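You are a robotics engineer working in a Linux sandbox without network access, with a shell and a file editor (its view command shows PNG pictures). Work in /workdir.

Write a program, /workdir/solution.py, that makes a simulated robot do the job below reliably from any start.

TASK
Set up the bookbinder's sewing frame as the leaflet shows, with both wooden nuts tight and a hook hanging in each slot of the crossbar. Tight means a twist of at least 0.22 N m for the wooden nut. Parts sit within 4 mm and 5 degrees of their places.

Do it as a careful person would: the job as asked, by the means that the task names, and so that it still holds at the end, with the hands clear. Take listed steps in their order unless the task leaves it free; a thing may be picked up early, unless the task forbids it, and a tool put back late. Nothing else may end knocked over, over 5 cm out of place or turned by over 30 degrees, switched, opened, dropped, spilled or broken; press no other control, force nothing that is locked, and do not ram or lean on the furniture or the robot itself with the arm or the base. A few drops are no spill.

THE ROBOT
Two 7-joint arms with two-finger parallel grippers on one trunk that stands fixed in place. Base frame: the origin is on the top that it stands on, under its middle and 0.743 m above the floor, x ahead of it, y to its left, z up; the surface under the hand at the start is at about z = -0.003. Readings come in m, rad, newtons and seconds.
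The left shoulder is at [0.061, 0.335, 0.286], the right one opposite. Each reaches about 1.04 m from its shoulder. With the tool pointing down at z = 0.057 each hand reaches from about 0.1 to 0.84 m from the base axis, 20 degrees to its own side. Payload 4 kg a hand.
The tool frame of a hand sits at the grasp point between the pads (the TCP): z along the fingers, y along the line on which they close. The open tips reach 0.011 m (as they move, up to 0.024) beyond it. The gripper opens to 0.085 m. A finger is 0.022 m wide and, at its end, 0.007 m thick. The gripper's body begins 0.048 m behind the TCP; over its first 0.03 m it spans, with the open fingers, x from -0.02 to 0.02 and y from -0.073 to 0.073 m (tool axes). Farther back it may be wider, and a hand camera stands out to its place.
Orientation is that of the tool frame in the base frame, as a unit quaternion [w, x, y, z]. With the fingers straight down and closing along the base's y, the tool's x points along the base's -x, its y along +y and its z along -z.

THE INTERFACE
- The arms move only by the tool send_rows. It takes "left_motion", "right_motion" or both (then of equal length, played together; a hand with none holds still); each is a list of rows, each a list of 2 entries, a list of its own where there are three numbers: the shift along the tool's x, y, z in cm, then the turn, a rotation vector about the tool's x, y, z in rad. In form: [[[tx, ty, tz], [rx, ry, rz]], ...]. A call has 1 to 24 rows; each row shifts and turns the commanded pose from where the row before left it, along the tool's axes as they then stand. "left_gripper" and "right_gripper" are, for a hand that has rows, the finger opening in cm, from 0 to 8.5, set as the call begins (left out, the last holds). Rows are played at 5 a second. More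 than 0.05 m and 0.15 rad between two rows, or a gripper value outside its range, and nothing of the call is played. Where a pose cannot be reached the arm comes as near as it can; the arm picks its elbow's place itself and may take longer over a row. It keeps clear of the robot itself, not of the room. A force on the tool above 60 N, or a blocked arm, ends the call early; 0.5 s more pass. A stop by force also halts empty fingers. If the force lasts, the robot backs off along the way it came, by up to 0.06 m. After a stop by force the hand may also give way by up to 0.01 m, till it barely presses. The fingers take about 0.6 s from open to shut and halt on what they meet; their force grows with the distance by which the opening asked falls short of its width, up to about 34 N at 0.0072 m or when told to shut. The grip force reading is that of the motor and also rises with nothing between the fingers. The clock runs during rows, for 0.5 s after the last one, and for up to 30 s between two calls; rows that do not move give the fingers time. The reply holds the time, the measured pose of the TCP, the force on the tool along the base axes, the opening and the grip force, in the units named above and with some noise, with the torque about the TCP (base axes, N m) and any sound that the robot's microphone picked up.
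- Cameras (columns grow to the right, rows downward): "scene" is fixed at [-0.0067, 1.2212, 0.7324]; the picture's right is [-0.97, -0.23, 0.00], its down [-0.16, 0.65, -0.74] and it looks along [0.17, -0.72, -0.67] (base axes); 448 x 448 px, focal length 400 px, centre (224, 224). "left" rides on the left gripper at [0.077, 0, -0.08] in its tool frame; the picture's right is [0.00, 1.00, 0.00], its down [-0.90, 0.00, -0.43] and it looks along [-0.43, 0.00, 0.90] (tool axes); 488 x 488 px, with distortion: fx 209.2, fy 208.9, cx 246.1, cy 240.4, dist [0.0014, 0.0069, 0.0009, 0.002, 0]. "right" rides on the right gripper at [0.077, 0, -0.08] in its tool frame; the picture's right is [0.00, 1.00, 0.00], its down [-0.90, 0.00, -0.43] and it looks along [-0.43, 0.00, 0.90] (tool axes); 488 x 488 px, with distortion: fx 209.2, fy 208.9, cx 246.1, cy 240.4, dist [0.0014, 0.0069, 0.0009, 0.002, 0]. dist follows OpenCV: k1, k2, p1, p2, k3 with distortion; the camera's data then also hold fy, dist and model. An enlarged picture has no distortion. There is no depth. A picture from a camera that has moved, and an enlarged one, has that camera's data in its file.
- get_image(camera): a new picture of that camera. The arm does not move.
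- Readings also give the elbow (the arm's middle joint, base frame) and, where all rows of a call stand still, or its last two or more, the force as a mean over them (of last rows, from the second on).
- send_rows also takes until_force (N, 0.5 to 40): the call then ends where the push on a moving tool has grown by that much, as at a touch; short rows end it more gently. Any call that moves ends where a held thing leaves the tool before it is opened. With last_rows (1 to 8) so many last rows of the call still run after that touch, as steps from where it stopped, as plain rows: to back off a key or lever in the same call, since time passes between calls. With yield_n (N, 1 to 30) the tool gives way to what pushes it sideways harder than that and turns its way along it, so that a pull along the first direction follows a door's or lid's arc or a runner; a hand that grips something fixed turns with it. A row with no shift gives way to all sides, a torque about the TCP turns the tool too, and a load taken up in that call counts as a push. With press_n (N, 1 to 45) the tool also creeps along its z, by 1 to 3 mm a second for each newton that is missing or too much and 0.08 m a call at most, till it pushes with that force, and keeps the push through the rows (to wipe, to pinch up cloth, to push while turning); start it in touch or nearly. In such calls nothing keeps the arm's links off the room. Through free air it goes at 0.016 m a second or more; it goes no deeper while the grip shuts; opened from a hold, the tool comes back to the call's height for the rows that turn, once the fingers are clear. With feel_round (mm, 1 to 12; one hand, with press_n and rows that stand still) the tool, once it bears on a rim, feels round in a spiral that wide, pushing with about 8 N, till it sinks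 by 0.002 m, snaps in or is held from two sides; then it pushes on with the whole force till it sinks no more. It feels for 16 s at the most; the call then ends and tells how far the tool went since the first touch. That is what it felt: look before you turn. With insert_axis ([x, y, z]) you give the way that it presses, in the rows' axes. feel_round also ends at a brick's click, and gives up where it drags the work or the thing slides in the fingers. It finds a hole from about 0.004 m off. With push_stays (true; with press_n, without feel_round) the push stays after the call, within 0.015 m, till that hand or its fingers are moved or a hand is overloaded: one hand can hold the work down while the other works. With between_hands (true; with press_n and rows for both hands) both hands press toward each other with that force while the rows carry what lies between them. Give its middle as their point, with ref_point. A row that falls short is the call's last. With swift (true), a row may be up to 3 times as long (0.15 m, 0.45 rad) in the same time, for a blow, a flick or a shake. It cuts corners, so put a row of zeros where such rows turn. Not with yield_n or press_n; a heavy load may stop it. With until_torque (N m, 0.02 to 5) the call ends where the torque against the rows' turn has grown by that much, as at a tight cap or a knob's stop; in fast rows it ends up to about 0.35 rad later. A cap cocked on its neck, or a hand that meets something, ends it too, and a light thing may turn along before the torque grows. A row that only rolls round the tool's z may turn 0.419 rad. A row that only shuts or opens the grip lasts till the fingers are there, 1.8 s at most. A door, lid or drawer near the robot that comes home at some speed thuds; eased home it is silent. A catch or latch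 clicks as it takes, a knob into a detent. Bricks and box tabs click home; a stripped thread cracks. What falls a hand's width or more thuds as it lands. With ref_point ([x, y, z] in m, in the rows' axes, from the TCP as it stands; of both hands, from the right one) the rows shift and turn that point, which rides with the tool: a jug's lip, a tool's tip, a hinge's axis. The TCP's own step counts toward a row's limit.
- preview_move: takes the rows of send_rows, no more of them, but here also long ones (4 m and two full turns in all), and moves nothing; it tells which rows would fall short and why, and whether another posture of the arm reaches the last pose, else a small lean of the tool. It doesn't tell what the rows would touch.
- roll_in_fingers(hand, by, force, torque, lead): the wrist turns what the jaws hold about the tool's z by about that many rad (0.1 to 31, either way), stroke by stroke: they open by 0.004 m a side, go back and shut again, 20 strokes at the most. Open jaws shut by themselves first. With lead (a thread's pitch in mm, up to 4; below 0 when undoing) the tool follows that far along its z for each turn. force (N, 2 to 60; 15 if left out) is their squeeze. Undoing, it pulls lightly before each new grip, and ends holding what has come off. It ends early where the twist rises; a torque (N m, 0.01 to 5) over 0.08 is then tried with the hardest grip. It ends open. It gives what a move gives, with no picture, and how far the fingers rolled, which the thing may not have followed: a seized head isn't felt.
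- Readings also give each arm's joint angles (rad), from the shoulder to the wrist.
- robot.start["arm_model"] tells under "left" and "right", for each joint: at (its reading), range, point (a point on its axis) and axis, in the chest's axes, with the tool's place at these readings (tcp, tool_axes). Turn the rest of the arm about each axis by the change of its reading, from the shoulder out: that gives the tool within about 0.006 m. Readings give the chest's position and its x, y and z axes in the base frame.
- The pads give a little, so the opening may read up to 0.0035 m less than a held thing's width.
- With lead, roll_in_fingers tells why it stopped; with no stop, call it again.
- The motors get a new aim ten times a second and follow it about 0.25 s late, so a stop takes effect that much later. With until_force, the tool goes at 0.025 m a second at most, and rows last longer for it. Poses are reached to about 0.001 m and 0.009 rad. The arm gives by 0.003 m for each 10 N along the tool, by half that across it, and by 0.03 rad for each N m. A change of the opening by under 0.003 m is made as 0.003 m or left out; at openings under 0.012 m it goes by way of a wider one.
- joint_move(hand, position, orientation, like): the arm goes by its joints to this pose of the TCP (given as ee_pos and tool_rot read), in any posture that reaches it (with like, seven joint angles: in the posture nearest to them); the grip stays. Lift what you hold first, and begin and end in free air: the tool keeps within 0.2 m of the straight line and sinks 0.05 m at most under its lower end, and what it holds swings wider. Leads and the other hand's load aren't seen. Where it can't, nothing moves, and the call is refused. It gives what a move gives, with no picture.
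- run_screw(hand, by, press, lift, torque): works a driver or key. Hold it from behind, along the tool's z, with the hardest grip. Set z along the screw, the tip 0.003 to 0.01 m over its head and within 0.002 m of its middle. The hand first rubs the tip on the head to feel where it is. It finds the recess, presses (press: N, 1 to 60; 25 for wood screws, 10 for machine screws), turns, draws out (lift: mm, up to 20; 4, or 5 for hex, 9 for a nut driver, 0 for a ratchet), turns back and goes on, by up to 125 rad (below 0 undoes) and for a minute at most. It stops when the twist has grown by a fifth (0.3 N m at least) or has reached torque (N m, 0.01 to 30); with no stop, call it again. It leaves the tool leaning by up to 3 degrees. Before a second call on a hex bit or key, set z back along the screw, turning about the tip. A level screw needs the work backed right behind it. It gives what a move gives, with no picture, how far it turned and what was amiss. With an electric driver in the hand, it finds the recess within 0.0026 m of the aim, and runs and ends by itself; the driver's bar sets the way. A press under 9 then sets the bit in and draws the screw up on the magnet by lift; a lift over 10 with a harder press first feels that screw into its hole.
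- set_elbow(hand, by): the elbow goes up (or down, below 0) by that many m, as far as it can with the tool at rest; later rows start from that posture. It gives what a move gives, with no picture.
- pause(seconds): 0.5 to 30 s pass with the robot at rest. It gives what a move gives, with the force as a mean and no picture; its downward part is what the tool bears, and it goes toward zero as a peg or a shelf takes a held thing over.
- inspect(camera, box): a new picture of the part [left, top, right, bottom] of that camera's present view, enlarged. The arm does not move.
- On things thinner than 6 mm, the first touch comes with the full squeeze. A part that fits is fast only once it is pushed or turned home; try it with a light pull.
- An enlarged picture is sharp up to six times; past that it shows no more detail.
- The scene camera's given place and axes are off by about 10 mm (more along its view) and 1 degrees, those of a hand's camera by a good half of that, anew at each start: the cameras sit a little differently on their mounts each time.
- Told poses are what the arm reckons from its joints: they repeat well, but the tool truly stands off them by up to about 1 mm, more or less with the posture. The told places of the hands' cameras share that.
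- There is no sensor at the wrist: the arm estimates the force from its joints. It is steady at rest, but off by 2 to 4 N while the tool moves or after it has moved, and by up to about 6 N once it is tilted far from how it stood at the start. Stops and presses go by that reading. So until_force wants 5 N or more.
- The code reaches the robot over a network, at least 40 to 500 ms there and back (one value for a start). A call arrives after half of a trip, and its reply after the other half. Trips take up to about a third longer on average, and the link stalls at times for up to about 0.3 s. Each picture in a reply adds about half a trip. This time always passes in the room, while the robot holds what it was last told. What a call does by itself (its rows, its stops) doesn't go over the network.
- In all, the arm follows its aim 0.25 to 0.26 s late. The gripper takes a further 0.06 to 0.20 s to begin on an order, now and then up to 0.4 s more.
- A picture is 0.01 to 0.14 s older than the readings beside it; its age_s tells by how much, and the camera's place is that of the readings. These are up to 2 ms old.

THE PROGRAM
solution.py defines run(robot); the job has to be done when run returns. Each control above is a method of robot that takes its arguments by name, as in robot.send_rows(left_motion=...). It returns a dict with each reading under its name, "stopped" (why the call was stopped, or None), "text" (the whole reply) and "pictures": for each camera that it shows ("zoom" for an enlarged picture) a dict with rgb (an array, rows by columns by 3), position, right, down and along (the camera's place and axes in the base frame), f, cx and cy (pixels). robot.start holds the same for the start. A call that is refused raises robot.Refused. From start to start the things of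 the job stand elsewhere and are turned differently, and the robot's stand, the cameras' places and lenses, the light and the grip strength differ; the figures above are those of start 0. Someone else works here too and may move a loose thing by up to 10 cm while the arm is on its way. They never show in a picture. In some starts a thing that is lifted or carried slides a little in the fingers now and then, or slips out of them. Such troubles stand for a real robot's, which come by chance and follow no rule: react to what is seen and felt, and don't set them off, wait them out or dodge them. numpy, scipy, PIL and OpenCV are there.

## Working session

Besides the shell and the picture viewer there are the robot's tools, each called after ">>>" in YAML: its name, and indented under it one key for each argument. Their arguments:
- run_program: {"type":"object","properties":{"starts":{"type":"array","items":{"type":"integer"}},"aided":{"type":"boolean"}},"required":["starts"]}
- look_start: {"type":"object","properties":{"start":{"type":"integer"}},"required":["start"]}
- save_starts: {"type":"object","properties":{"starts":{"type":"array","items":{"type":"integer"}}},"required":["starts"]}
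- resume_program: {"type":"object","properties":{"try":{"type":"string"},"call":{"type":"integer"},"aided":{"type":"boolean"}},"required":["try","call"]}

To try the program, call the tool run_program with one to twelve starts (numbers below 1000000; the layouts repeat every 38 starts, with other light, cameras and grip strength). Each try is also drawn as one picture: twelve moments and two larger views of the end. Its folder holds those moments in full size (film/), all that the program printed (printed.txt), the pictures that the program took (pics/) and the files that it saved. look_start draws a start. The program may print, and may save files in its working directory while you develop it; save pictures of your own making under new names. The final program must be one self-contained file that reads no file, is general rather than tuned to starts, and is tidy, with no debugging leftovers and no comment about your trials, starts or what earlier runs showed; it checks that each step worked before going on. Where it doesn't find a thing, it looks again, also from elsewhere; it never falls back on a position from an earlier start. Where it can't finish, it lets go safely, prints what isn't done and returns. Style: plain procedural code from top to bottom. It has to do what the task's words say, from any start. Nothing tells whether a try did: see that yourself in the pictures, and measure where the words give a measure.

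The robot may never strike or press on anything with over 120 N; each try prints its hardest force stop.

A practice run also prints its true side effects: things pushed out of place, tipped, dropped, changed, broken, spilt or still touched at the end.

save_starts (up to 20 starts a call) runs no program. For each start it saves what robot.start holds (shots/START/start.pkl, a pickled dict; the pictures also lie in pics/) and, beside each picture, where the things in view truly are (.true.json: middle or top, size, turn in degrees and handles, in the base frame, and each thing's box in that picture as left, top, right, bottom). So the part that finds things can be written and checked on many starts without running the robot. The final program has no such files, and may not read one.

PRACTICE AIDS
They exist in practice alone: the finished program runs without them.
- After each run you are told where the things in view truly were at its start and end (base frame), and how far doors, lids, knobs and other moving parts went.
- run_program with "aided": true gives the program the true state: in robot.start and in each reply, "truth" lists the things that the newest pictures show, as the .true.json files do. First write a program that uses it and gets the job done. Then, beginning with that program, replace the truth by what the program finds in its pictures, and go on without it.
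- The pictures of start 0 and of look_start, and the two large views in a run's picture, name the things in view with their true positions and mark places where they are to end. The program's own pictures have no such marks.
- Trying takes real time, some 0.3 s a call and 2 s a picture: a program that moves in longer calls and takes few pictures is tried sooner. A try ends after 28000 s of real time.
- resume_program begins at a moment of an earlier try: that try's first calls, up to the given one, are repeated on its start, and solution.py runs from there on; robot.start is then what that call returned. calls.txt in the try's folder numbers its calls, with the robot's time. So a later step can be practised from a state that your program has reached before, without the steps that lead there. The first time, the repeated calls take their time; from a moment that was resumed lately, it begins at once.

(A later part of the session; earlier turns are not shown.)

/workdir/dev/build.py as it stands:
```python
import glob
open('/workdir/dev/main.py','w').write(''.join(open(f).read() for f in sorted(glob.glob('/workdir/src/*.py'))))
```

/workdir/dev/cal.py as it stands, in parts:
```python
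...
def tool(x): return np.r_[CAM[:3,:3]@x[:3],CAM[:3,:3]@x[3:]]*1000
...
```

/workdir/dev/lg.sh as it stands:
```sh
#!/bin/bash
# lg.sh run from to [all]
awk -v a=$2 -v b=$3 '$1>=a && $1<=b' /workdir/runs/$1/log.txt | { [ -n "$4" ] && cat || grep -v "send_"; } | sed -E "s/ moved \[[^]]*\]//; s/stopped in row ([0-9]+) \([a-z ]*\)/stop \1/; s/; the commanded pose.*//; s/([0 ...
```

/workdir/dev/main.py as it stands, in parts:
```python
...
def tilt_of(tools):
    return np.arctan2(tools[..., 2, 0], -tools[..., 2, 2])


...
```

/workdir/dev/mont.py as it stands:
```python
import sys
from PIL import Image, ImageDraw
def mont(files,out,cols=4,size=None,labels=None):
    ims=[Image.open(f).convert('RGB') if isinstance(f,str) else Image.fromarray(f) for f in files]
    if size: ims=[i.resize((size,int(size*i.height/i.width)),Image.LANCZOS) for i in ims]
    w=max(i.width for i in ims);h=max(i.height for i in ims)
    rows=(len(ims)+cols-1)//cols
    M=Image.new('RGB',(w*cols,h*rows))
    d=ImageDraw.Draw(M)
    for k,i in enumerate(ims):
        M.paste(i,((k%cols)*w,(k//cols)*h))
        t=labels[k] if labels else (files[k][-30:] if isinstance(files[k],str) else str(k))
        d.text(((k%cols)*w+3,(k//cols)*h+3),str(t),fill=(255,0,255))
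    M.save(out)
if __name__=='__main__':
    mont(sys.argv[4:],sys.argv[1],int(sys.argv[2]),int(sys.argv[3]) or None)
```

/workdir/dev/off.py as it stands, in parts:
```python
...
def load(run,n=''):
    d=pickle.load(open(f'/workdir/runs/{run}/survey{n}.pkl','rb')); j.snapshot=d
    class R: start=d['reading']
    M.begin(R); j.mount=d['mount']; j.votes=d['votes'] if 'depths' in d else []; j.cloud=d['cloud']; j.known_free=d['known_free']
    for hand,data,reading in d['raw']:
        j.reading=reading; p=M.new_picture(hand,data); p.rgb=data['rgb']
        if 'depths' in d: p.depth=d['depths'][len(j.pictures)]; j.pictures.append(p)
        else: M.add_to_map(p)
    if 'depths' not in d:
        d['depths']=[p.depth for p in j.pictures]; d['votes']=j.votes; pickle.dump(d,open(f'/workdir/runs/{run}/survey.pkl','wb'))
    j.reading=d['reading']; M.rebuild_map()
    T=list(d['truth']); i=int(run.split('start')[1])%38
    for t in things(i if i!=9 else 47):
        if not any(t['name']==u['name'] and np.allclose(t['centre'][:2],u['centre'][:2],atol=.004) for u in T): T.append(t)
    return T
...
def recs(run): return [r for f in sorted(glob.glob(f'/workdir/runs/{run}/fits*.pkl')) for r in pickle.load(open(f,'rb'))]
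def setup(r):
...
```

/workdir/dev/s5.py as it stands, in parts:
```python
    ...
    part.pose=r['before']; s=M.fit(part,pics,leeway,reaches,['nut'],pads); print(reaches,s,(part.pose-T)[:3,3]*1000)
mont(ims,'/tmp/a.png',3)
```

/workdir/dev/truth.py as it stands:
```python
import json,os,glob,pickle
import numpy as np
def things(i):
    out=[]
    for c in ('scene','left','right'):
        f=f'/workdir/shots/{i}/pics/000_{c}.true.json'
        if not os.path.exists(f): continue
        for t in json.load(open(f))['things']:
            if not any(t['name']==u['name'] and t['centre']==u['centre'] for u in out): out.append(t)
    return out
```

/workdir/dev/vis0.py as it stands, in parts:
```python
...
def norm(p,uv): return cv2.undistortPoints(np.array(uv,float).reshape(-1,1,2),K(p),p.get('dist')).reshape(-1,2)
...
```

>>> run_program:
  starts: [120,121,122,123,124,125,126,128,130,131]
  aided: true

```text
start 120: the program ran to its end; ended at 1686 s after 899 calls; force stops 0; side effects: none; picture: runs/031_start120/film.png
truly, at the start (base frame, m): sewing frame bed middle [0.33, 0.311, 0.013], turned -23.0 degrees; frame upright middle [0.397, 0.657, 0.105], turned -24.0 degrees; frame upright middle [0.144, 0.656, 0.105], turned -117.0 degrees; crossbar middle [0.37, 0.519, 0.006], turned 4.0 degrees; tape hook middle [0.23, 0.089, 0.054], turned -85.0 degrees; tape hook middle [0.235, 0.032, 0.054], turned -85.0 degrees; tape hook middle [0.239, -0.025, 0.054], turned -85.0 degrees; wooden nut middle [0.403, 0.84, 0.008], turned 123.0 degrees; wooden nut middle [0.155, 0.827, 0.008], turned -72.0 degrees; upright stand middle [0.328, 0.682, 0.012], turned -90.0 degrees; book middle [0.633, 0.756, 0.033], turned -89.0 degrees; hook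 stand middle [0.235, 0.032, 0.035], turned -85.0 degrees; book middle [0.633, 0.756, 0.008], turned -93.0 degrees; letter o type middle [0.354, -0.141, 0.013], turned -90.0 degrees; letter a type middle [0.302, -0.141, 0.013], turned -90.0 degrees; letter p type middle [0.354, -0.187, 0.013], turned -90.0 degrees
truly, at the end (base frame, m): sewing frame bed middle [0.33, 0.311, 0.013], turned -23.0 degrees; frame upright middle [0.221, 0.413, 0.113], turned -23.0 degrees; frame upright middle [0.479, 0.305, 0.113], turned 67.0 degrees; crossbar middle [0.35, 0.359, 0.196], turned -23.0 degrees; tape hook middle [0.35, 0.359, 0.187], turned -23.0 degrees; tape hook middle [0.41, 0.333, 0.187], turned -22.0 degrees; tape hook middle [0.289, 0.384, 0.187], turned -23.0 degrees; wooden nut middle [0.479, 0.305, 0.22], turned 18.0 degrees; wooden nut middle [0.222, 0.413, 0.22], turned 160.0 degrees; leaflet middle [0.634, -0.485, 0.123], turned -90.0 degrees; letter t type middle [0.353, -0.28, 0.013], turned -90.0 degrees; letter r type middle [0.353, -0.234, 0.013], turned -90.0 degrees; letter y type middle [0.353, -0.326, 0.013], turned -90.0 degrees; letter p type middle [0.354, -0.187, 0.013], turned -90.0 degrees
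Trouble: the upright slipped out of the fingers
Trouble: one upright is not to be seen

start 121: the program ran to its end; ended at 811 s after 527 calls; force stops 0; side effects: sf nut0 is still touched; picture: runs/031_start121/film.png
truly, at the start (base frame, m): sewing frame bed middle [0.302, 0.244, 0.016], turned 0.0 degrees; frame upright middle [0.018, 0.714, 0.112], turned -153.0 degrees; frame upright middle [0.352, 0.416, 0.112], turned 3.0 degrees; crossbar middle [0.149, 0.512, 0.008], turned 6.0 degrees; tape hook middle [0.141, 0.041, 0.058], turned -84.0 degrees; tape hook middle [0.147, -0.018, 0.058], turned -84.0 degrees; tape hook middle [0.153, -0.078, 0.058], turned -84.0 degrees; wooden nut middle [0.139, 0.764, 0.011], turned 165.0 degrees; wooden nut middle [0.455, 0.483, 0.011], turned -10.0 degrees; leaflet middle [0.602, -0.521, 0.127], turned -91.0 degrees; letter y type middle [0.32, -0.353, 0.014], turned -91.0 degrees; letter t type middle [0.321, -0.31, 0.014], turned -91.0 degrees; leaflet middle [0.62, 0.351, 0.127], turned -87.0 degrees; upright stand middle [0.308, 0.649, 0.015], turned -91.0 degrees; letter r type middle [0.322, -0.266, 0.014], turned -91.0 degrees; book middle [0.615, 0.72, 0.031], turned -90.0 degrees
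truly, at the end (base frame, m): sewing frame bed middle [0.302, 0.244, 0.016], turned 0.0 degrees; frame upright middle [0.448, 0.298, 0.12], turned 180.0 degrees; frame upright middle [0.156, 0.298, 0.12], turned -91.0 degrees; crossbar middle [0.302, 0.298, 0.207], turned 0.0 degrees; tape hook middle [0.141, 0.041, 0.058], turned -84.0 degrees; tape hook middle [0.147, -0.018, 0.058], turned -84.0 degrees; tape hook middle [0.153, -0.078, 0.058], turned -84.0 degrees; wooden nut middle [0.156, 0.298, 0.241], turned 116.0 degrees; wooden nut middle [0.448, 0.298, 0.231], turned -138.0 degrees; hook stand middle [0.147, -0.018, 0.038], turned -84.0 degrees; upright stand middle [0.308, 0.649, 0.015], turned -91.0 degrees
en
    stops = stops + 1 if follow(hand, sinking[nearest(stroke, job.aim[hand]) + 1:], until_torque=MOST_TWIST) else 0
                         ~~~~~~^^^^^^^^^^^^^^^^^^^^^^^^^^^^^^^^^^^^^^^^^^^^^^^^^^^^^^^^^^^^^^^^^^^^^^^^^^^^^
  File "/workdir/dev/main.py", line 203, in follow
    job.aim[hand] = poses[-1]
                    ~~~~~^^^^
IndexError: index -1 is out of bounds for axis 0 with size 0

start 122: the program ran to its end; ended at 1619 s after 841 calls; force stops 0; side effects: none; picture: runs/031_start122/film.png
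truly, at the start (base frame, m): sewing frame bed middle [0.304, 0.288, 0.015], turned 167.0 degrees; frame upright middle [0.148, 0.771, 0.108], turned 93.0 degrees; frame upright middle [0.268, 0.753, 0.108], turned 130.0 degrees; crossbar middle [0.371, 0.473, 0.008], turned -9.0 degrees; tape hook middle [0.233, 0.065, 0.056], turned -70.0 degrees; tape hook middle [0.252, 0.011, 0.056], turned -70.0 degrees; tape hook middle [0.271, -0.043, 0.056], turned -70.0 degrees; wooden nut middle [0.398, 0.841, 0.011], turned -39.0 degrees; wooden nut middle [0.197, 0.609, 0.011], turned 104.0 degrees; hook stand middle [0.252, 0.011, 0.037], turned -70.0 degrees; letter o type middle [0.33, -0.149, 0.014], turned -96.0 degrees; letter a type middle [0.282, -0.144, 0.014], turned -96.0 degrees; letter p type middle [0.326, -0.191, 0.014], turned -96.0 degrees; letter e type middle [0.278, -0.186, 0.014], turned -96.0 degrees; letter r type middle [0.322, -0.233, 0.014], turned -96.0 degrees; upright stand middle [0.382, 0.68, 0.014], turned -96.0 degrees
truly, at the end (base frame, m): sewing frame bed middle [0.304, 0.288, 0.015], turned 167.0 degrees; frame upright middle [0.428, 0.206, 0.116], turned 76.0 degrees; frame upright middle [0.156, 0.269, 0.116], turned -14.0 degrees; crossbar middle [0.292, 0.238, 0.199], turned -13.0 degrees; tape hook middle [0.23, 0.252, 0.189], turned 167.0 degrees; tape hook middle [0.354, 0.225, 0.189], turned 167.0 degrees; tape hook middle [0.294, 0.239, 0.189], turned 167.0 degrees; wooden nut middle [0.156, 0.269, 0.222], turned 29.0 degrees; wooden nut middle [0.428, 0.206, 0.222], turned 42.0 degrees; leaflet middle [0.581, -0.51, 0.128], turned -96.0 degrees; letter r type middle [0.322, -0.233, 0.014], turned -96.0 degrees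; letter t type middle [0.318, -0.276, 0.014], turned -96.0 degrees; letter p type middle [0.326, -0.191, 0.014], turned -96.0 degrees
Trouble: the nut is not between the fingers
Trouble: the nut is not where it was

start 123: the program ran to its end; ended at 1445 s after 770 calls; force stops 0; side effects: none; picture: runs/031_start123/film.png
truly, at the start (base frame, m): sewing frame bed middle [0.433, 0.295, 0.013], turned 49.0 degrees; frame upright middle [0.436, 0.629, 0.103], turned 107.0 degrees; frame upright middle [0.654, 0.601, 0.103], turned 83.0 degrees; crossbar middle [0.632, 0.413, 0.006], turned -43.0 degrees; tape hook middle [0.242, 0.103, 0.053], turned -98.0 degrees; tape hook middle [0.234, 0.048, 0.053], turned -98.0 degrees; tape hook middle [0.227, -0.006, 0.053], turned -98.0 degrees; wooden nut middle [0.348, 0.487, 0.009], turned -26.0 degrees; wooden nut middle [0.799, 0.499, 0.009], turned -114.0 degrees; hook stand middle [0.234, 0.048, 0.034], turned -98.0 degrees; leaflet middle [0.686, 0.037, 0.122], turned -140.0 degrees; letter o type middle [0.149, -0.098, 0.013], turned -133.0 degrees; letter a type middle [0.113, -0.064, 0.013], turned -133.0 degrees
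truly, at the end (base frame, m): sewing frame bed middle [0.433, 0.295, 0.013], turned 49.0 degrees; frame upright middle [0.306, 0.225, 0.111], turned 138.0 degrees; frame upright middle [0.484, 0.431, 0.111], turned 49.0 degrees; crossbar middle [0.395, 0.328, 0.191], turned -131.0 degrees; tape hook middle [0.436, 0.376, 0.182], turned 49.0 degrees; tape hook middle [0.354, 0.279, 0.182], turned 50.0 degrees; tape hook middle [0.394, 0.328, 0.182], turned 49.0 degrees; wooden nut middle [0.484, 0.431, 0.214], turned 18.0 degrees; wooden nut middle [0.306, 0.225, 0.214], turned 148.0 degrees
Trouble: the nut slipped out of the fingers

start 124: the program ran to its end; ended at 1550 s after 749 calls; force stops 0; side effects: none; picture: runs/031_start124/film.png
truly, at the start (base frame, m): sewing frame bed middle [0.305, 0.406, 0.017], turned 3.0 degrees; frame upright middle [0.402, 0.793, 0.108], turned 126.0 degrees; frame upright middle [0.268, 0.563, 0.108], turned 136.0 degrees; crossbar middle [0.073, 0.638, 0.01], turned -4.0 degrees; tape hook middle [0.265, 0.208, 0.058], turned -115.0 degrees; tape hook middle [0.241, 0.157, 0.058], turned -115.0 degrees; tape hook middle [0.217, 0.106, 0.058], turned -115.0 degrees; wooden nut middle [0.149, 0.739, 0.013], turned 91.0 degrees; wooden nut middle [0.146, 0.552, 0.013], turned -178.0 degrees; letter o type middle [0.33, 0.018, 0.016], turned -85.0 degrees; letter p type middle [0.334, -0.025, 0.016], turned -85.0 degrees; letter r type middle [0.338, -0.067, 0.016], turned -85.0 degrees; letter a type middle [0.281, 0.013, 0.016], turned -85.0 degrees; letter e type middle [0.285, -0.029, 0.016], turned -85.0 degrees; letter g type middle [0.29, -0.072, 0.016], turned -85.0 degrees; letter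 t type middle [0.342, -0.11, 0.016], turned -85.0 degrees
truly, at the end (base frame, m): sewing frame bed middle [0.304, 0.406, 0.017], turned 3.0 degrees; frame upright middle [0.164, 0.45, 0.117], turned 91.0 degrees; crossbar middle [0.302, 0.456, 0.198], turned 3.0 degrees; tape hook middle [0.365, 0.459, 0.189], turned 4.0 degrees; tape hook middle [0.238, 0.453, 0.189], turned 2.0 degrees; tape hook middle [0.303, 0.456, 0.189], turned 3.0 degrees; wooden nut middle [0.44, 0.463, 0.221], turned 19.0 degrees; wooden nut middle [0.164, 0.45, 0.221], turned 77.0 degrees; steel chase middle [0.332, -0.319, 0.009], turned -85.0 degrees; leaflet middle [0.645, -0.289, 0.134], turned -85.0 degrees; letter y type middle [0.346, -0.153, 0.016], turned -85.0 degrees; letter l type middle [0.298, -0.157, 0.016], turned -85.0 degrees

start 125: the program ran to its end; ended at 1123 s after 691 calls; force stops 0; side effects: none; picture: runs/031_start125/film.png
truly, at the start (base frame, m): sewing frame bed middle [0.442, 0.312, 0.009], turned -42.0 degrees; frame upright middle [0.677, 0.73, 0.103], turned -17.0 degrees; frame upright middle [0.567, 0.586, 0.103], turned -120.0 degrees; crossbar middle [0.599, 0.444, 0.002], turned 134.0 degrees; tape hook middle [0.213, 0.21, 0.051], turned -122.0 degrees; tape hook middle [0.182, 0.161, 0.051], turned -122.0 degrees; tape hook middle [0.152, 0.112, 0.051], turned -122.0 degrees; wooden nut middle [0.365, 0.608, 0.005], turned -110.0 degrees; wooden nut middle [0.783, 0.416, 0.005], turned -28.0 degrees; hook stand middle [0.182, 0.161, 0.031], turned -122.0 degrees; letter o type middle [0.166, -0.043, 0.009], turned -133.0 degrees; letter a type middle [0.127, -0.007, 0.009], turned -133.0 degrees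; letter p type middle [0.134, -0.078, 0.009], turned -133.0 degrees; letter e type middle [0.095, -0.042, 0.009], turned -133.0 degrees; letter r type middle [0.102, -0.112, 0.009], turned -133.0 degrees; type case middle [0.083, -0.094, -0.002], turned -133.0 degrees
truly, at the end (base frame, m): sewing frame bed middle [0.442, 0.312, 0.009], turned -42.0 degrees; frame upright middle [0.582, 0.256, 0.111], turned -43.0 degrees; frame upright middle [0.372, 0.445, 0.111], turned -132.0 degrees; crossbar middle [0.477, 0.351, 0.195], turned 138.0 degrees; tape hook middle [0.479, 0.351, 0.185], turned -41.0 degrees; tape hook middle [0.526, 0.308, 0.185], turned -43.0 degrees; tape hook middle [0.428, 0.395, 0.185], turned -43.0 degrees; wooden nut middle [0.372, 0.445, 0.218], turned 64.0 degrees; wooden nut middle [0.582, 0.256, 0.218], turned 148.0 degrees

start 126: the program ran to its end; ended at 1180 s after 725 calls; force stops 0; side effects: none; picture: runs/031_start126/film.png
truly, at the start (base frame, m): sewing frame bed middle [0.373, 0.323, 0.01], turned -35.0 degrees; frame upright middle [0.547, 0.596, 0.102], turned 12.0 degrees; frame upright middle [0.835, 0.555, 0.102], turned -29.0 degrees; crossbar middle [0.565, 0.428, 0.003], turned -39.0 degrees; tape hook middle [0.356, 0.083, 0.051], turned -162.0 degrees; tape hook middle [0.302, 0.065, 0.051], turned -162.0 degrees; tape hook middle [0.248, 0.047, 0.051], turned -162.0 degrees; wooden nut middle [0.339, 0.562, 0.005], turned -86.0 degrees; wooden nut middle [0.577, 0.769, 0.005], turned 15.0 degrees; hook stand middle [0.302, 0.065, 0.032], turned -162.0 degrees; letter o type middle [0.189, -0.034, 0.011], turned -130.0 degrees; letter a type middle [0.146, 0.002,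 0.011], turned -130.0 degrees; letter p type middle [0.157, -0.072, 0.011], turned -130.0 degrees; upright stand middle [0.688, 0.612, 0.009], turned 50.0 degrees; letter e type middle [0.114, -0.036, 0.011], turned -130.0 degrees; letter r type middle [0.125, -0.11, 0.011], turned -130.0 degrees
truly, at the end (base frame, m): sewing frame bed middle [0.373, 0.323, 0.01], turned -35.0 degrees; frame upright middle [0.29, 0.445, 0.11], turned -36.0 degrees; frame upright middle [0.517, 0.284, 0.11], turned -36.0 degrees; crossbar middle [0.404, 0.364, 0.192], turned -35.0 degrees; tape hook middle [0.456, 0.328, 0.183], turned -36.0 degrees; tape hook middle [0.35, 0.401, 0.183], turned -34.0 degrees; tape hook middle [0.403, 0.365, 0.183], turned -36.0 degrees; wooden nut middle [0.29, 0.445, 0.216], turned 107.0 degrees; wooden nut middle [0.517, 0.284, 0.216], turned -145.0 degrees
Trouble: the upright slipped out of the fingers

start 128: the program ran to its end; ended at 1259 s after 759 calls; force stops 0; side effects: none; picture: runs/031_start128/film.png
truly, at the start (base frame, m): sewing frame bed middle [0.455, 0.322, 0.016], turned -130.0 degrees; frame upright middle [0.605, 0.801, 0.109], turned -62.0 degrees; frame upright middle [0.289, 0.37, 0.109], turned -130.0 degrees; crossbar middle [0.556, 0.547, 0.009], turned -42.0 degrees; tape hook middle [0.221, 0.188, 0.057], turned -153.0 degrees; tape hook middle [0.17, 0.162, 0.057], turned -153.0 degrees; tape hook middle [0.119, 0.135, 0.057], turned -153.0 degrees; wooden nut middle [0.377, 0.668, 0.011], turned -155.0 degrees; wooden nut middle [0.535, 0.715, 0.011], turned 32.0 degrees; leaflet middle [0.609, 0.149, 0.135], turned -134.0 degrees; letter o type middle [0.165, -0.051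, 0.016], turned -130.0 degrees; hook stand middle [0.17, 0.162, 0.038], turned -153.0 degrees; letter a type middle [0.126, -0.019, 0.016], turned -130.0 degrees; letter p type middle [0.136, -0.085, 0.016], turned -130.0 degrees; letter e type middle [0.098, -0.053, 0.016], turned -130.0 degrees; letter r type middle [0.107, -0.119, 0.016], turned -130.0 degrees
truly, at the end (base frame, m): sewing frame bed middle [0.455, 0.322, 0.016], turned -130.0 degrees; frame upright middle [0.405, 0.18, 0.117], turned -40.0 degrees; frame upright middle [0.585, 0.396, 0.117], turned -40.0 degrees; crossbar middle [0.495, 0.288, 0.201], turned -129.0 degrees; tape hook middle [0.495, 0.289, 0.191], turned -131.0 degrees; tape hook middle [0.457, 0.242, 0.191], turned -97.0 degrees; tape hook middle [0.535, 0.338, 0.191], turned -130.0 degrees; wooden nut middle [0.585, 0.396, 0.224], turned -111.0 degrees; wooden nut middle [0.405, 0.18, 0.224], turned 121.0 degrees

start 130: the program ran to its end; ended at 1387 s after 837 calls; force stops 0; side effects: none; picture: runs/031_start130/film.png
truly, at the start (base frame, m): sewing frame bed middle [0.502, 0.363, 0.009], turned -132.0 degrees; frame upright middle [0.384, 0.496, 0.092], turned 162.0 degrees; frame upright middle [0.66, 0.773, 0.092], turned -160.0 degrees; crossbar middle [0.678, 0.506, 0.003], turned -45.0 degrees; tape hook middle [0.267, 0.221, 0.046], turned -149.0 degrees; tape hook middle [0.223, 0.194, 0.046], turned -149.0 degrees; tape hook middle [0.18, 0.168, 0.046], turned -149.0 degrees; wooden nut middle [0.819, 0.71, 0.005], turned -94.0 degrees; wooden nut middle [0.683, 0.619, 0.005], turned -133.0 degrees; letter o type middle [0.212, -0.031, 0.011], turned -134.0 degrees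; letter a type middle [0.175, 0.004, 0.011], turned -134.0 degrees; letter p type middle [0.181, -0.064, 0.011], turned -134.0 degrees; hook stand middle [0.223, 0.194, 0.028], turned -149.0 degrees; letter e type middle [0.144, -0.029, 0.011], turned -134.0 degrees; letter r type middle [0.15, -0.097, 0.011], turned -134.0 degrees; letter g type middle [0.113, -0.062, 0.011], turned -134.0 degrees
truly, at the end (base frame, m): sewing frame bed middle [0.502, 0.363, 0.009], turned -132.0 degrees; frame upright middle [0.62, 0.424, 0.099], turned -133.0 degrees; frame upright middle [0.452, 0.239, 0.099], turned -132.0 degrees; crossbar middle [0.536, 0.332, 0.173], turned -133.0 degrees; tape hook middle [0.498, 0.29, 0.164], turned -135.0 degrees; tape hook middle [0.537, 0.333, 0.164], turned -134.0 degrees; tape hook middle [0.575, 0.374, 0.164], turned -131.0 degrees; wooden nut middle [0.62, 0.424, 0.194], turned -36.0 degrees; wooden nut middle [0.452, 0.239, 0.194], turned -132.0 degrees
Trouble: the hook slipped out of the fingers

start 131: the program ran to its end; ended at 1527 s after 886 calls; force stops 0; side effects: none; picture: runs/031_start131/film.png
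truly, at the start (base frame, m): sewing frame bed middle [0.318, -0.156, 0.01], turned 1.0 degrees; frame upright middle [0.218, 0.345, 0.105], turned 152.0 degrees; frame upright middle [0.231, 0.152, 0.105], turned 163.0 degrees; crossbar middle [0.243, 0.022, 0.002], turned -179.0 degrees; tape hook middle [0.349, -0.338, 0.052], turned -89.0 degrees; tape hook middle [0.35, -0.397, 0.052], turned -89.0 degrees; tape hook middle [0.35, -0.456, 0.052], turned -89.0 degrees; wooden nut middle [0.471, 0.182, 0.005], turned 75.0 degrees; wooden nut middle [0.103, 0.202, 0.005], turned -171.0 degrees; letter o type middle [0.367, -0.542, 0.009], turned -89.0 degrees; letter p type middle [0.367, -0.586, 0.009], turned -89.0 degrees; hook stand middle [0.35, -0.397, 0.032], turned -89.0 degrees; letter r type middle [0.368, -0.63, 0.009], turned -89.0 degrees; letter a type middle [0.317, -0.542, 0.009], turned -89.0 degrees; letter e type middle [0.318, -0.586, 0.009], turned -89.0 degrees; letter t type middle [0.368, -0.674, 0.009], turned -89.0 degrees
truly, at the end (base frame, m): sewing frame bed middle [0.318, -0.156, 0.01], turned 1.0 degrees; frame upright middle [0.46, -0.1, 0.113], turned -179.0 degrees; frame upright middle [0.172, -0.106, 0.113], turned -180.0 degrees; crossbar middle [0.316, -0.104, 0.199], turned 2.0 degrees; tape hook middle [0.248, -0.106, 0.189], turned 1.0 degrees; tape hook middle [0.383, -0.102, 0.189], turned 3.0 degrees; tape hook middle [0.315, -0.103, 0.189], turned 4.0 degrees; wooden nut middle [0.46, -0.1, 0.223], turned 148.0 degrees; wooden nut middle [0.172, -0.106, 0.223], turned -76.0 degrees
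Trouble: the left arm finds no free way
```

```bash
cd /workdir/dev; ./lg.sh 031_start121 740 815 a | tail -22; echo; ./lg.sh 031_start128 880 1300; python stats.py '031*'
```

```text
 775.3 send_ l {'until_force': 7} p [0.1579, 0.298, 0.2442] F [-0.5, 1.1, -1.7] M [-0.1, -0.1, 0.16] w 0.0592 
 776.8 send_ l {'left_gripper': 0} p [0.158, 0.298, 0.2445] F [-0.7, 1.1, -1.8] M [-0.11, -0.11, 0.17] w 0.0416 
 778.5 send_ l {'until_torque': 0.5} p [0.1577, 0.2967, 0.2442] F [-0.2, 0.3, -1.3] M [0.01, 0.08, 0.18] w 0.0416 
 780.6 send_ l {'left_gripper': 5.9315} p [0.1577, 0.2967, 0.2442] F [-0.3, 0.1, -1.1] M [0.02, 0.09, 0.17] w 0.0596 
 780.6 < let_nut_go 0.00
 782.0 send_ l {'swift': True} p [0.1573, 0.2981, 0.2437] F [-0.4, 1.1, -0.9] M [-0.17, 0.01, 0.11] w 0.0596 
 783.7 send_ l {'left_gripper': 0} p [0.1573, 0.2981, 0.2438] F [0.2, 0.6, -0.7] M [-0.13, 0.11, 0.12] w 0.0432 
 785.4 send_ l {'until_torque': 0.5} p [0.1571, 0.2971, 0.2437] F [-1.1, 0.1, -1.9] M [0.1, 0.02, 0.04] w 0.0432 
 787.5 send_ l {'left_gripper': 5.9315} p [0.1571, 0.2972, 0.2436] F [-1.0, 0.1, -2.0] M [0.07, 0.03, 0.03] w 0.0596 
 787.5 < let_nut_go -0.02
 788.9 send_ l {'swift': True} p [0.1577, 0.298, 0.2432] F [-1.0, -0.3, -1.7] M [0.17, -0.1, -0.02] w 0.0596 
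 790.5 send_ l {'left_gripper': 0} p [0.1577, 0.298, 0.2433] F [-0.6, -0.9, -1.8] M [0.25, -0.04, -0.05] w 0.0416 
 793.0 send_ l {'until_torque': 0.5} p [0.1575, 0.2974, 0.2437] F [-1.5, 0.4, 1.3] M [-0.18, -0.33, 0.1] w 0.0416 
 795.9 send_ l {'left_gripper': 5.9315} p [0.1571, 0.2977, 0.2435] F [-1.5, 0.3, 0.5] M [0.0, -0.19, 0.02] w 0.0596 
 795.9 < let_nut_go 0.08
 797.3 send_ l {'swift': True} p [0.1578, 0.2974, 0.2434] F [-0.9, 0.0, 0.4] M [0.01, -0.18, 0.03] w 0.0596 
 798.9 send_ l {'left_gripper': 0} p [0.158, 0.2974, 0.2436] F [-0.7, 0.4, -1.0] M [-0.06, -0.11, 0.05] w 0.0432 
 809.4 send_ l {'left_gripper': 5.9315} p [0.158, 0.2966, 0.2434] F [-0.1, 1.1, -0.2] M [-0.17, -0.09, 0.03] w 0.0596 
 809.4 < let_nut_go 0.00
 811.1 send_ l {'left_gripper': 0} p [0.158, 0.2966, 0.2435] F [-0.2, 0.8, -0.2] M [-0.14, -0.09, 0.03] w 0.0432 
 811.1 FINAL u[ 0.3 0. -0.5] y0.0 t0 u[-0.3 0. -0.5] y0.0 t0 c[ 0. 0. -0.1] y0.0 t0 n[ 0.7 0. 10.7] y-0.0 t0 n[ 0.3 0. -0.3] y0.0 t0 h[ -93. -257. -138.5] y-84.0 t0 h[ -8
 811.1 end; real 1398 s, cpu 206 s, 392 MB

 885.3 < let_nut_go 0.37
 899.5 rest nut sup 0.69 at [404. 181. 225.] err [-0.9 -0.3 0.6] yaw -0.0 tilt 0.0/0
 899.5 > pick_up hook hook
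 912.8 rest hook sup 0.84 at [221. 188. 59.] err [-0.1 -0.1 2.3] yaw -0.0 tilt 0.0/0
 919.5 rest hook sup 0.93 at [221. 188. 59.] err [0.2 0. 2.3] yaw -1.1 tilt 0.0/0
 923.5 < pick_up left tilt -9
 923.5 > put_down left hook
 939.9 held hook sup 0.91 at [494. 288. 295.] err [0.5 0.5 0.3] yaw 1.9 tilt 0.2/0
 939.9 base crossbar sup 0.78 at [494. 288. 202.] err [-0.2 0.1 0.6] yaw 0.4 tilt 0.0/0
 957.3 held hook sup 0.92 at [494. 289. 296.] err [-0.2 0.6 1. ] yaw -0.5 tilt 0.4/0
 957.3 base crossbar sup 0.76 at [494. 288. 202.] err [0.2 0.5 0.6] yaw 0.3 tilt 0.0/0
 970.9 < lower short -0.1
 981.2 base crossbar sup 0.78 at [495. 289. 202.] err [0.7 0.9 0.6] yaw 0.3 tilt 0.0/0
 981.2 rest hook sup 0.94 at [493. 287. 192.] err [-0.8 0. 0.7] yaw 0.3 tilt 0.0/0
 981.2 > set_true hook
 999.8 rest hook sup 0.85 at [493. 287. 191.] err [-0.8 -0.2 -0.1] yaw 0.3 tilt 0.0/0
 999.8 side hook sup 1.00 at [493. 287. 191.] err [-0.8 -0.2 -0.1] yaw 2.3 tilt 0.0/0
 999.8 > reach_for hook
 999.8 < plan_turning left tilt -0 n 40
1018.4 base crossbar sup 0.80 at [494. 289. 202.] err [0.3 1.1 1.1] yaw 0.4 tilt 0.0/0
1018.4 rest hook sup 0.91 at [493. 287. 192.] err [-1.1 0.1 1.2] yaw 2.4 tilt 0.0/0
1039.7 base crossbar sup 0.84 at [494. 289. 202.] err [0.4 0.9 1. ] yaw 0.4 tilt 0.0/0
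1039.7 rest hook sup 0.90 at [495. 288. 192.] err [-0.4 0.4 0.9] yaw 1.4 tilt 0.0/0
1039.7 > set_true hook
1051.4 rest hook sup 0.77 at [495. 289. 192.] err [-0.3 1.4 0.8] yaw 1.4 tilt 0.0/0
1051.4 side hook sup 1.00 at [495. 289. 192.] err [-0.3 1.4 0.8] yaw -0.6 tilt 0.0/0
1051.4 > pick_up hook hook
1065.8 rest hook sup 0.90 at [169. 162. 58.] err [-0.7 -0.1 1.3] yaw 0.1 tilt 0.0/0
1072.6 rest hook sup 0.91 at [169. 162. 58.] err [-0.8 -0.2 1.3] yaw 0.2 tilt 0.0/0
1076.8 < pick_up left tilt -9
1076.8 > put_down left hook
1093.8 held hook sup 0.91 at [452. 238. 296.] err [-0.7 0.4 0.6] yaw 1.2 tilt 0.2/0
1093.8 base crossbar sup 0.75 at [495. 289. 201.] err [ 0.5 0.5 -0.2] yaw 0.4 tilt 0.0/0
1111.3 held hook sup 0.91 at [453. 238. 295.] err [0.5 0. 0.9] yaw 1.2 tilt 1.3/0
1111.3 base crossbar sup 0.74 at [495. 289. 201.] err [0.8 0.7 0.1] yaw 0.3 tilt 0.0/0
1124.8 < lower short 0.0
1134.8 base crossbar sup 0.70 at [494. 288. 202.] err [0.3 0.2 1. ] yaw 0.4 tilt 0.0/0
1134.8 rest hook sup 0.90 at [452. 238. 192.] err [-0.5 0.3 1.3] yaw 1.4 tilt 0.0/0
1134.8 > set_true hook
1144.5 rest hook sup 0.88 at [452. 239. 192.] err [-0.6 1.3 0.7] yaw 1.4 tilt 0.0/0
1144.5 side hook sup 1.00 at [452. 239. 192.] err [-0.6 1.3 0.7] yaw 0.4 tilt 0.0/0
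1144.5 > pick_up hook hook
1159.5 rest hook sup 0.89 at [119. 135. 59.] err [-0.2 0.5 1.6] yaw 0.4 tilt 0.0/0
1166.2 rest hook sup 0.95 at [118. 136. 59.] err [-0.5 0.5 1.6] yaw 0.7 tilt 0.0/0
1170.5 < pick_up left tilt -9
1170.5 > put_down left hook
1188.5 held hook sup 0.92 at [536. 338. 296.] err [0.3 0.4 0.7] yaw 0.5 tilt 0.9/0
1188.5 base crossbar sup 0.79 at [493. 287. 202.] err [-1.1 -0.8 1.5] yaw 0.4 tilt 0.0/0
1207.0 held hook sup 0.91 at [534. 337. 296.] err [-0.2 0.2 1.3] yaw 0.3 tilt 0.6/1
1207.0 base crossbar sup 0.69 at [494. 288. 202.] err [-0.1 -0.2 0.8] yaw 0.3 tilt 0.0/0
1220.2 < lower short -0.8
1230.3 base crossbar sup 0.75 at [494. 288. 202.] err [-0. 0.1 0.6] yaw 0.4 tilt 0.0/0
1230.3 rest hook sup 0.94 at [535. 337. 192.] err [-0.4 0.5 0.8] yaw 0.4 tilt 0.0/0
1230.3 > set_true hook
1241.3 rest hook sup 0.73 at [535. 337. 192.] err [-0.3 -1.1 0.6] yaw 0.4 tilt 0.0/0
1241.3 side hook sup 1.00 at [535. 337. 192.] err [-0.3 -1.1 0.6] yaw 0.4 tilt 0.0/0
1241.3 > look_at crossbar 
1253.4 rest nut sup 0.73 at [405. 180. 224.] err [-0.2 0.1 0.1] yaw 0.4 tilt 0.0/0
1253.4 rest nut sup 0.74 at [585. 397. 224.] err [0.2 0.7 0.2] yaw 0.4 tilt 0.0/0
1253.4 rest hook sup 0.94 at [495. 289. 192.] err [-0.4 -0.3 0.6] yaw -0.6 tilt 0.0/0
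1253.4 rest hook sup 0.73 at [457. 242. 191.] err [ 0.2 -0.1 -0.3] yaw -33.6 tilt 0.0/0
1253.4 rest hook sup 0.88 at [535. 338. 191.] err [-0.3 -0.1 0.4] yaw 0.4 tilt 0.0/0
1259.2 FINAL u[0.4 0.9 0.2] y0.0 t0 u[ 0.3 -0. 0.2] y0.0 t0 c[0.3 0.4 0.7] y1.0 t0 n[ 0.3 -0. 0.3] y-0.0 t0 n[0.4 0.9 0.3] y-0.0 t0 h[-0.4 -0.2 0.9] y-1.0 t0 h[-5.6 0.9 0
1259.2 end; real 1713 s, cpu 216 s, 351 MB
bed      base   n 32 sup 0.92 min 0.78 | xy 1.2 max 2.0 | z 0.4 [-1.0 2.7] | yaw 0.2 max 0.6 | tilt 0.0 max 0.0
crossbar base   n112 sup 0.77 min 0.55 | xy 0.9 max 2.6 | z 0.1 [-2.7 2.5] | yaw 0.3 max 0.8 | tilt 0.0 max 0.0
crossbar held   n 10 sup 0.84 min 0.78 | xy 1.0 max 2.0 | z -0.3 [-1.4 0.6] | yaw 0.1 max 0.4 | tilt 0.3 max 0.8
crossbar rest   n 20 sup 0.89 min 0.82 | xy 0.7 max 2.5 | z 0.0 [-1.3 1.3] | yaw 0.3 max 0.4 | tilt 0.0 max 0.0
crossbar rest*  n 10 sup 0.81 min 0.74 | xy 0.6 max 1.4 | z 0.3 [-1.0 1.2] | yaw 0.2 max 0.3 | tilt 0.0 max 0.0
('crossbar', 'short') [-2.2, -2.2, -2.2, -1.8, -1.5, -1.4, -1.3, -1.3, -0.7, -0.7]
hook     held   n 53 sup 0.90 min 0.70 | xy 0.8 max 2.9 | z -0.5 [-2.8 2.0] | yaw 0.6 max 132.2 | tilt 0.5 max 5.2
hook     rest   n 57 sup 0.90 min 0.82 | xy 0.6 max 1.7 | z -0.0 [-2.4 2.3] | yaw 0.3 max 1.8 | tilt 0.0 max 0.0
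hook     rest*  n 96 sup 0.87 min 0.73 | xy 0.6 max 2.1 | z -0.1 [-2.3 1.3] | yaw 0.8 max 33.6 | tilt 0.0 max 0.0
('hook', 'short') [-1.7 -1.5 -0.9 -0.5 -0.   0.1  0.5  2.8]
nut      held   n 20 sup 0.70 min 0.53 | xy 0.8 max 2.4 | z -0.3 [-1.9 1.2] | yaw 0.3 max 0.5 | tilt 0.8 max 3.5
nut      rest   n 48 sup 0.73 min 0.55 | xy 0.7 max 1.9 | z -0.4 [-1.8 1.5] | yaw 0.0 max 0.3 | tilt 0.0 max 2.3
nut      rest*  n 74 sup 0.72 min 0.50 | xy 0.6 max 1.9 | z -0.4 [-2.1 1.7] | yaw 0.2 max 0.5 | tilt 0.0 max 0.0
('nut', 'short') [-0.5  8.6 10.2 11.7 12.4 12.9 13.2 13.3]
upright  held   n 22 sup 0.83 min 0.78 | xy 0.7 max 1.8 | z -0.7 [-2.0 1.1] | yaw 0.4 max 5.1 | tilt 0.2 max 0.4
upright  rest   n 69 sup 0.86 min 0.77 | xy 0.6 max 1.5 | z -0.6 [-2.2 0.8] | yaw 0.3 max 17.7 | tilt 0.0 max 0.7
('upright', 'short') [-2.4 -2.1 -1.6 -1.4 -1.  -0.3 19.6 26.4]
```

```bash
cd /workdir/runs; for r in 031*; do echo $r $(grep -c "> set_true" $r/log.txt) $(grep "side hook" $r/log.txt | sed -E 's/.*yaw (\S+).*/\1/' | tr '\n' ' ') $(grep "< plan_turning" $r/log.txt | sed -E 's/.*plan_turning//' | tr '\n' ' ') $(tail -1 $r/log.txt); done; cd ../dev; ./lg.sh 031_start131 1150 1600 | cut -c1-120
```

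```text
031_start120 3 0.4 -0.6 0.4 left tilt -0 n 40 left tilt -0 n 40 1686.3 end; real 2040 s, cpu 378 s, 405 MB
031_start121 0 left tilt -0 n 40 left tilt -9 n 7 811.1 end; real 1398 s, cpu 206 s, 392 MB
031_start122 3 0.1 0.0 0.1 left tilt -0 n 40 left tilt -17 n 16 1618.5 end; real 2012 s, cpu 284 s, 383 MB
031_start123 3 0.2 -0.8 -0.8 left tilt -0 n 40 left tilt -0 n 40 1445.3 end; real 1896 s, cpu 260 s, 391 MB
031_start124 4 0.6 0.5 -0.5 -0.5 left tilt -0 n 40 left tilt -0 n 40 left tilt -0 n 40 1549.5 end; real 1928 s, cpu 219 s, 347 MB
031_start125 4 1.0 1.0 0.1 2.0 left tilt -0 n 40 left tilt -0 n 40 left tilt -0 n 40 1123.2 end; real 1569 s, cpu 193 s, 351 MB
031_start126 3 -0.0 -0.1 -0.1 left tilt -0 n 40 left tilt -0 n 40 1180.3 end; real 1709 s, cpu 259 s, 375 MB
031_start128 4 2.3 -0.6 0.4 0.4 left tilt -0 n 40 left tilt -0 n 40 left tilt -0 n 40 1259.2 end; real 1713 s, cpu 216 s, 351 MB
031_start130 3 0.7 -0.3 -0.3 left tilt -0 n 40 left tilt -0 n 40 1387.0 end; real 2064 s, cpu 259 s, 402 MB
031_start131 5 -1.5 -1.5 0.4 -0.5 -2.5 right tilt -0 n 40 right tilt -0 n 40 right tilt -0 n 40 right tilt -0 n 40 1527.3 end; real 1952 s, cpu 257 s, 337 MB
1157.0 held hook sup 0.89 at [ 383. -101. 295.] err [ 0. -0.3 0.1] yaw -2.5 tilt 1.1/1
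1157.0 base crossbar sup 0.73 at [ 314. -103. 199.] err [-2.5 0.6 0.3] yaw -0.5 tilt 0.0/0
1171.4 < lower short -0.0
1182.4 base crossbar sup 0.76 at [ 316. -103. 200.] err [0.1 0.7 1. ] yaw -0.5 tilt 0.0/0
1182.4 rest hook sup 0.95 at [ 380. -102. 190.] err [-0.8 0.2 0.6] yaw -2.5 tilt 0.0/0
1182.4 > set_true hook
1192.8 rest hook sup 0.88 at [ 381. -102. 189.] err [-0.3 -0.1 -0.4] yaw -2.5 tilt 0.0/0
1192.8 side hook sup 1.00 at [ 381. -102. 189.] err [-0.3 -0.1 -0.4] yaw -1.5 tilt 0.0/0
1192.8 > reach_for hook
1192.8 < plan_turning right tilt -0 n 40
1206.2 base crossbar sup 0.80 at [ 315. -104. 199.] err [-1. 0.2 0.1] yaw -0.5 tilt 0.0/0
1206.2 rest hook sup 0.94 at [ 381. -102. 189.] err [-0.1 -0.3 -0.1] yaw -1.5 tilt 0.0/0
1228.5 base crossbar sup 0.81 at [ 315. -104. 199.] err [-1.1 0.4 0.5] yaw -0.5 tilt 0.0/0
1228.5 rest hook sup 0.96 at [ 382. -102. 189.] err [-1.1 -0.3 0.2] yaw -1.5 tilt 0.0/0
1228.5 > set_true hook
1242.1 rest hook sup 0.91 at [ 382. -103. 189.] err [-0.9 -0.6 -0.5] yaw -1.5 tilt 0.0/0
1242.1 side hook sup 1.00 at [ 382. -103. 189.] err [-0.9 -0.6 -0.5] yaw -1.5 tilt 0.0/0
1242.1 > pick_up hook hook
1257.2 rest hook sup 0.86 at [ 349. -337. 53.] err [-0.3 0.7 0.8] yaw -0.4 tilt 0.0/0
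1264.6 rest hook sup 0.94 at [ 349. -337. 53.] err [0.1 0.6 0.8] yaw -0.5 tilt 0.0/0
1269.3 < pick_up right tilt -0
1269.3 > put_down right hook
1285.6 held hook sup 0.86 at [ 248. -105. 295.] err [ 0.6 -0.1 -0.2] yaw 0.6 tilt 1.5/0
1285.6 base crossbar sup 0.70 at [ 317. -103. 201.] err [1.4 0.6 1.6] yaw -0.5 tilt 0.0/0
1304.9 held hook sup 0.89 at [ 252. -105. 295.] err [ 0.7 -0.2 -0.6] yaw -2.3 tilt 1.9/1
1304.9 base crossbar sup 0.77 at [ 316. -103. 199.] err [-0. 0.5 -0.3] yaw -0.4 tilt 0.0/0
1319.4 < lower short 2.8
1330.5 base crossbar sup 0.78 at [ 315. -103. 199.] err [-1.1 0.6 0.1] yaw -0.6 tilt 0.0/0
1330.5 rest hook sup 0.96 at [ 248. -105. 189.] err [-1.3 0.2 0.3] yaw -2.6 tilt 0.0/0
1330.5 > set_true hook
1344.1 rest hook sup 0.82 at [ 250. -105. 189.] err [ 0.6 -0.1 0.4] yaw -2.6 tilt 0.0/0
1344.1 side hook sup 1.00 at [ 250. -105. 189.] err [ 0.6 -0.1 0.4] yaw 0.4 tilt 0.0/0
1344.1 > reach_for hook
1344.1 < plan_turning right tilt -0 n 40
1362.2 base crossbar sup 0.93 at [ 315. -104. 199.] err [-1. 0.2 0.2] yaw -0.5 tilt 0.0/0
1362.2 rest hook sup 0.91 at [ 248. -105. 189.] err [-0.9 -0.2 0.2] yaw 0.5 tilt 0.0/0
1385.1 base crossbar sup 0.94 at [ 315. -104. 199.] err [-1. 0.2 0.5] yaw -0.5 tilt 0.0/0
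1385.1 rest hook sup 0.91 at [ 247. -106. 190.] err [-0.6 0.1 0.5] yaw 0.5 tilt 0.0/0
1385.1 > set_true hook
1399.2 rest hook sup 0.79 at [ 248. -105. 189.] err [-0.2 0.7 -0.1] yaw 0.5 tilt 0.0/0
1399.2 side hook sup 1.00 at [ 248. -105. 189.] err [-0.2 0.7 -0.1] yaw -0.5 tilt 0.0/0
1399.2 > pick_up hook hook
1413.0 rest hook sup 0.90 at [ 350. -455. 52.] err [0. 1. 0.2] yaw -0.4 tilt 0.0/0
1420.0 rest hook sup 0.90 at [ 350. -455. 52.] err [-0. 0.7 0.2] yaw -0.8 tilt 0.0/0
1424.5 < pick_up right tilt -0
1424.5 > put_down right hook
1441.2 held hook sup 0.92 at [ 315. -103. 295.] err [-0. 0.8 -0.4] yaw -0.5 tilt 1.4/0
1441.2 base crossbar sup 0.71 at [ 316. -103. 200.] err [0.1 0.8 0.6] yaw -0.5 tilt 0.0/0
1460.9 held hook sup 0.87 at [ 316. -104. 296.] err [-0.7 -0.9 0.6] yaw -1.6 tilt 1.4/1
1460.9 base crossbar sup 0.72 at [ 315. -103. 199.] err [-1.5 0.5 -0.1] yaw -0.6 tilt 0.0/0
1475.6 < lower short -0.0
1486.5 base crossbar sup 0.74 at [ 315. -103. 199.] err [-1.4 0.7 0.2] yaw -0.5 tilt 0.0/0
1486.5 rest hook sup 0.98 at [ 314. -102. 189.] err [-0.5 0.8 -0.2] yaw -2.5 tilt 0.0/0
1486.5 > set_true hook
1508.6 rest hook sup 0.84 at [ 314. -101. 188.] err [-1.1 1.8 -0.7] yaw -2.5 tilt 0.0/0
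1508.6 side hook sup 1.00 at [ 314. -101. 188.] err [-1.1 1.8 -0.7] yaw -2.5 tilt 0.0/0
1508.6 > look_at crossbar 
1520.8 rest nut sup 0.76 at [ 461. -100. 222.] err [ 0.6 0.5 -1.1] yaw 0.5 tilt 0.0/0
1520.8 rest nut sup 0.67 at [ 171. -106. 222.] err [-0.9 -0.5 -0.6] yaw -0.5 tilt 0.0/0
1520.8 rest hook sup 0.88 at [ 315. -102. 188.] err [-0.3 0.7 -1. ] yaw -2.5 tilt 0.0/0
1520.8 rest hook sup 0.77 at [ 247. -106. 188.] err [-0.8 0.2 -0.8] yaw -0.5 tilt 0.0/0
1520.8 rest hook sup 0.92 at [ 382. -102. 188.] err [-1.1 0.1 -0.9] yaw -1.5 tilt 0.0/0
1527.3 FINAL u[-1.2 0.1 -0.3] y0.0 t0 u[-1. -0.8 -0.3] y-1.0 t0 c[-1.1 -1.4 0. ] y1.0 t0 n[-1.2 0.1 0. ] y-0.0 t0 n[-1. 
1527.3 end; real 1952 s, cpu 257 s, 337 MB
```

```bash
cd /workdir/dev; python - <<'E'
from off import *
from numpy.linalg import inv,norm
R=recs('031_start128')
for r in R[-20:]:
    t=[t for t in r['truth'] if t['name']=='tape hook' and norm(np.subtract(t['centre'][:2],[.455,.24]))<.02]
    print(r['pictures'][-1][2]['time'],r['tag'],r['kind'],t and (t[0]['centre'],t[0]['yaw']))
for r in [R[-6],R[-17],R[-1]]:
  part,pics=setup(r); print(r['tag'])
  for p in pics[::2 if len(pics)>2 else 1]: print(p.tool[:3,3],np.degrees(M.tilt_of(p.tool)),p.tool[:3,2],p.tool[:3,1])
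part,pics=setup(R[-17]); a=[p.rgb for p in pics[::2]]
part,pics=setup(R[-6]); mont(a+[p.rgb for p in pics[::2]],'/tmp/a.png',4)
E
./lg.sh 031_start128 1134 1260 a | grep -v "hook sup\|bar sup\|nut sup"
```

```text
1111.3 base crossbar ([0.452, 0.238, 0.294], -131.0)
1134.8 base crossbar ([0.453, 0.238, 0.191], -131.0)
1134.8 rest hook ([0.453, 0.238, 0.191], -131.0)
1144.5 rest hook ([0.453, 0.238, 0.191], -131.0)
1144.5 side hook ([0.453, 0.238, 0.191], -131.0)
1159.5 rest hook ([0.453, 0.238, 0.191], -131.0)
1166.2 rest hook ([0.453, 0.238, 0.191], -131.0)
1188.5 held hook ([0.453, 0.238, 0.191], -131.0)
1188.5 base crossbar ([0.453, 0.238, 0.191], -131.0)
1207.0 held hook ([0.453, 0.238, 0.191], -131.0)
1207.0 base crossbar ([0.453, 0.238, 0.191], -131.0)
1230.3 base crossbar ([0.453, 0.238, 0.191], -131.0)
1230.3 rest hook ([0.453, 0.238, 0.191], -131.0)
1241.3 rest hook ([0.457, 0.242, 0.191], -97.0)
1241.3 side hook ([0.457, 0.242, 0.191], -97.0)
1253.4 rest nut ([0.457, 0.242, 0.191], -97.0)
1253.4 rest nut ([0.457, 0.242, 0.191], -97.0)
1253.4 rest hook ([0.457, 0.242, 0.191], -97.0)
1253.4 rest hook ([0.457, 0.242, 0.191], -97.0)
1253.4 rest hook ([0.457, 0.242, 0.191], -97.0)
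side
[0.4736 0.2419 0.2363] -40.26193617041265 [-0.062   0.6433 -0.7631] [-0.9956 -0.0939  0.0017]
[0.5427 0.2486 0.2361] -40.26193617041265 [-0.062   0.6433 -0.7631] [-0.9956 -0.0939  0.0017]
rest
[0.3742 0.3208 0.2373] -40.16050292196804 [ 0.0637 -0.6418 -0.7642] [0.9954 0.0957 0.0026]
[0.4438 0.3274 0.2365] -40.080818583495386 [ 0.0623 -0.6408 -0.7651] [0.9955 0.0952 0.0014]
rest
[0.4402 0.3325 0.3069] -0.15244493513412116 [ 0.001   0.0027 -1.    ] [-0.7707  0.6372  0.001 ]
[0.494  0.2883 0.3068] -0.3048895403299538 [ 0.0019  0.0053 -1.    ] [-0.7707  0.6372  0.0019]
1134.8 > set_true hook
1144.5 > pick_up hook hook
1161.6 send_ l {'left_gripper': 3.6768} p [0.121, 0.1356, 0.1763] F [-3.2, 1.0, 0.0] M [-0.21, -0.51, 0.04] w 0.0367 
1165.2 send_ l {'until_force': 7} p [0.121, 0.1352, 0.1065] F [-0.5, 1.2, 0.6] M [-0.31, -0.17, -0.05] w 0.0367 
1167.9 send_ l {'left_gripper': 0} p [0.1211, 0.135, 0.1067] F [-0.3, 1.3, 0.6] M [-0.32, -0.17, -0.04] w 0.0192 
1170.5 < pick_up left tilt -9
1170.5 > put_down left hook
1219.4 send_ l {'until_force': 6.5} p [0.5369, 0.3381, 0.2397] F [-1.8, 2.7, 5.1] M [-0.45, -0.02, 0.16] w 0.0192 
1220.2 < lower short -0.8
1221.2 send_ l {'left_gripper': 3.6768} p [0.5369, 0.3381, 0.2397] F [-0.8, 2.7, 0.3] M [-0.47, -0.08, 0.16] w 0.0364 
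1224.4 send_ l {'left_gripper': 8.5} p [0.537, 0.3383, 0.3102] F [0.2, 2.1, -0.1] M [-0.38, -0.07, -0.19] w 0.0852 
1230.3 > set_true hook
1241.3 > look_at crossbar 
1259.2 FINAL u[0.4 0.9 0.2] y0.0 t0 u[ 0.3 -0. 0.2] y0.0 t0 c[0.3 0.4 0.7] y1.0 t0 n[ 0.3 -0. 0.3] y-0.0 t0 n[0.4 0.9 0.3] y-0.0 t0 h[-0.4 -0.2 0.9] y-1.0 t0 h[-5.6 0.9 0
1259.2 end; real 1713 s, cpu 216 s, 351 MB
```

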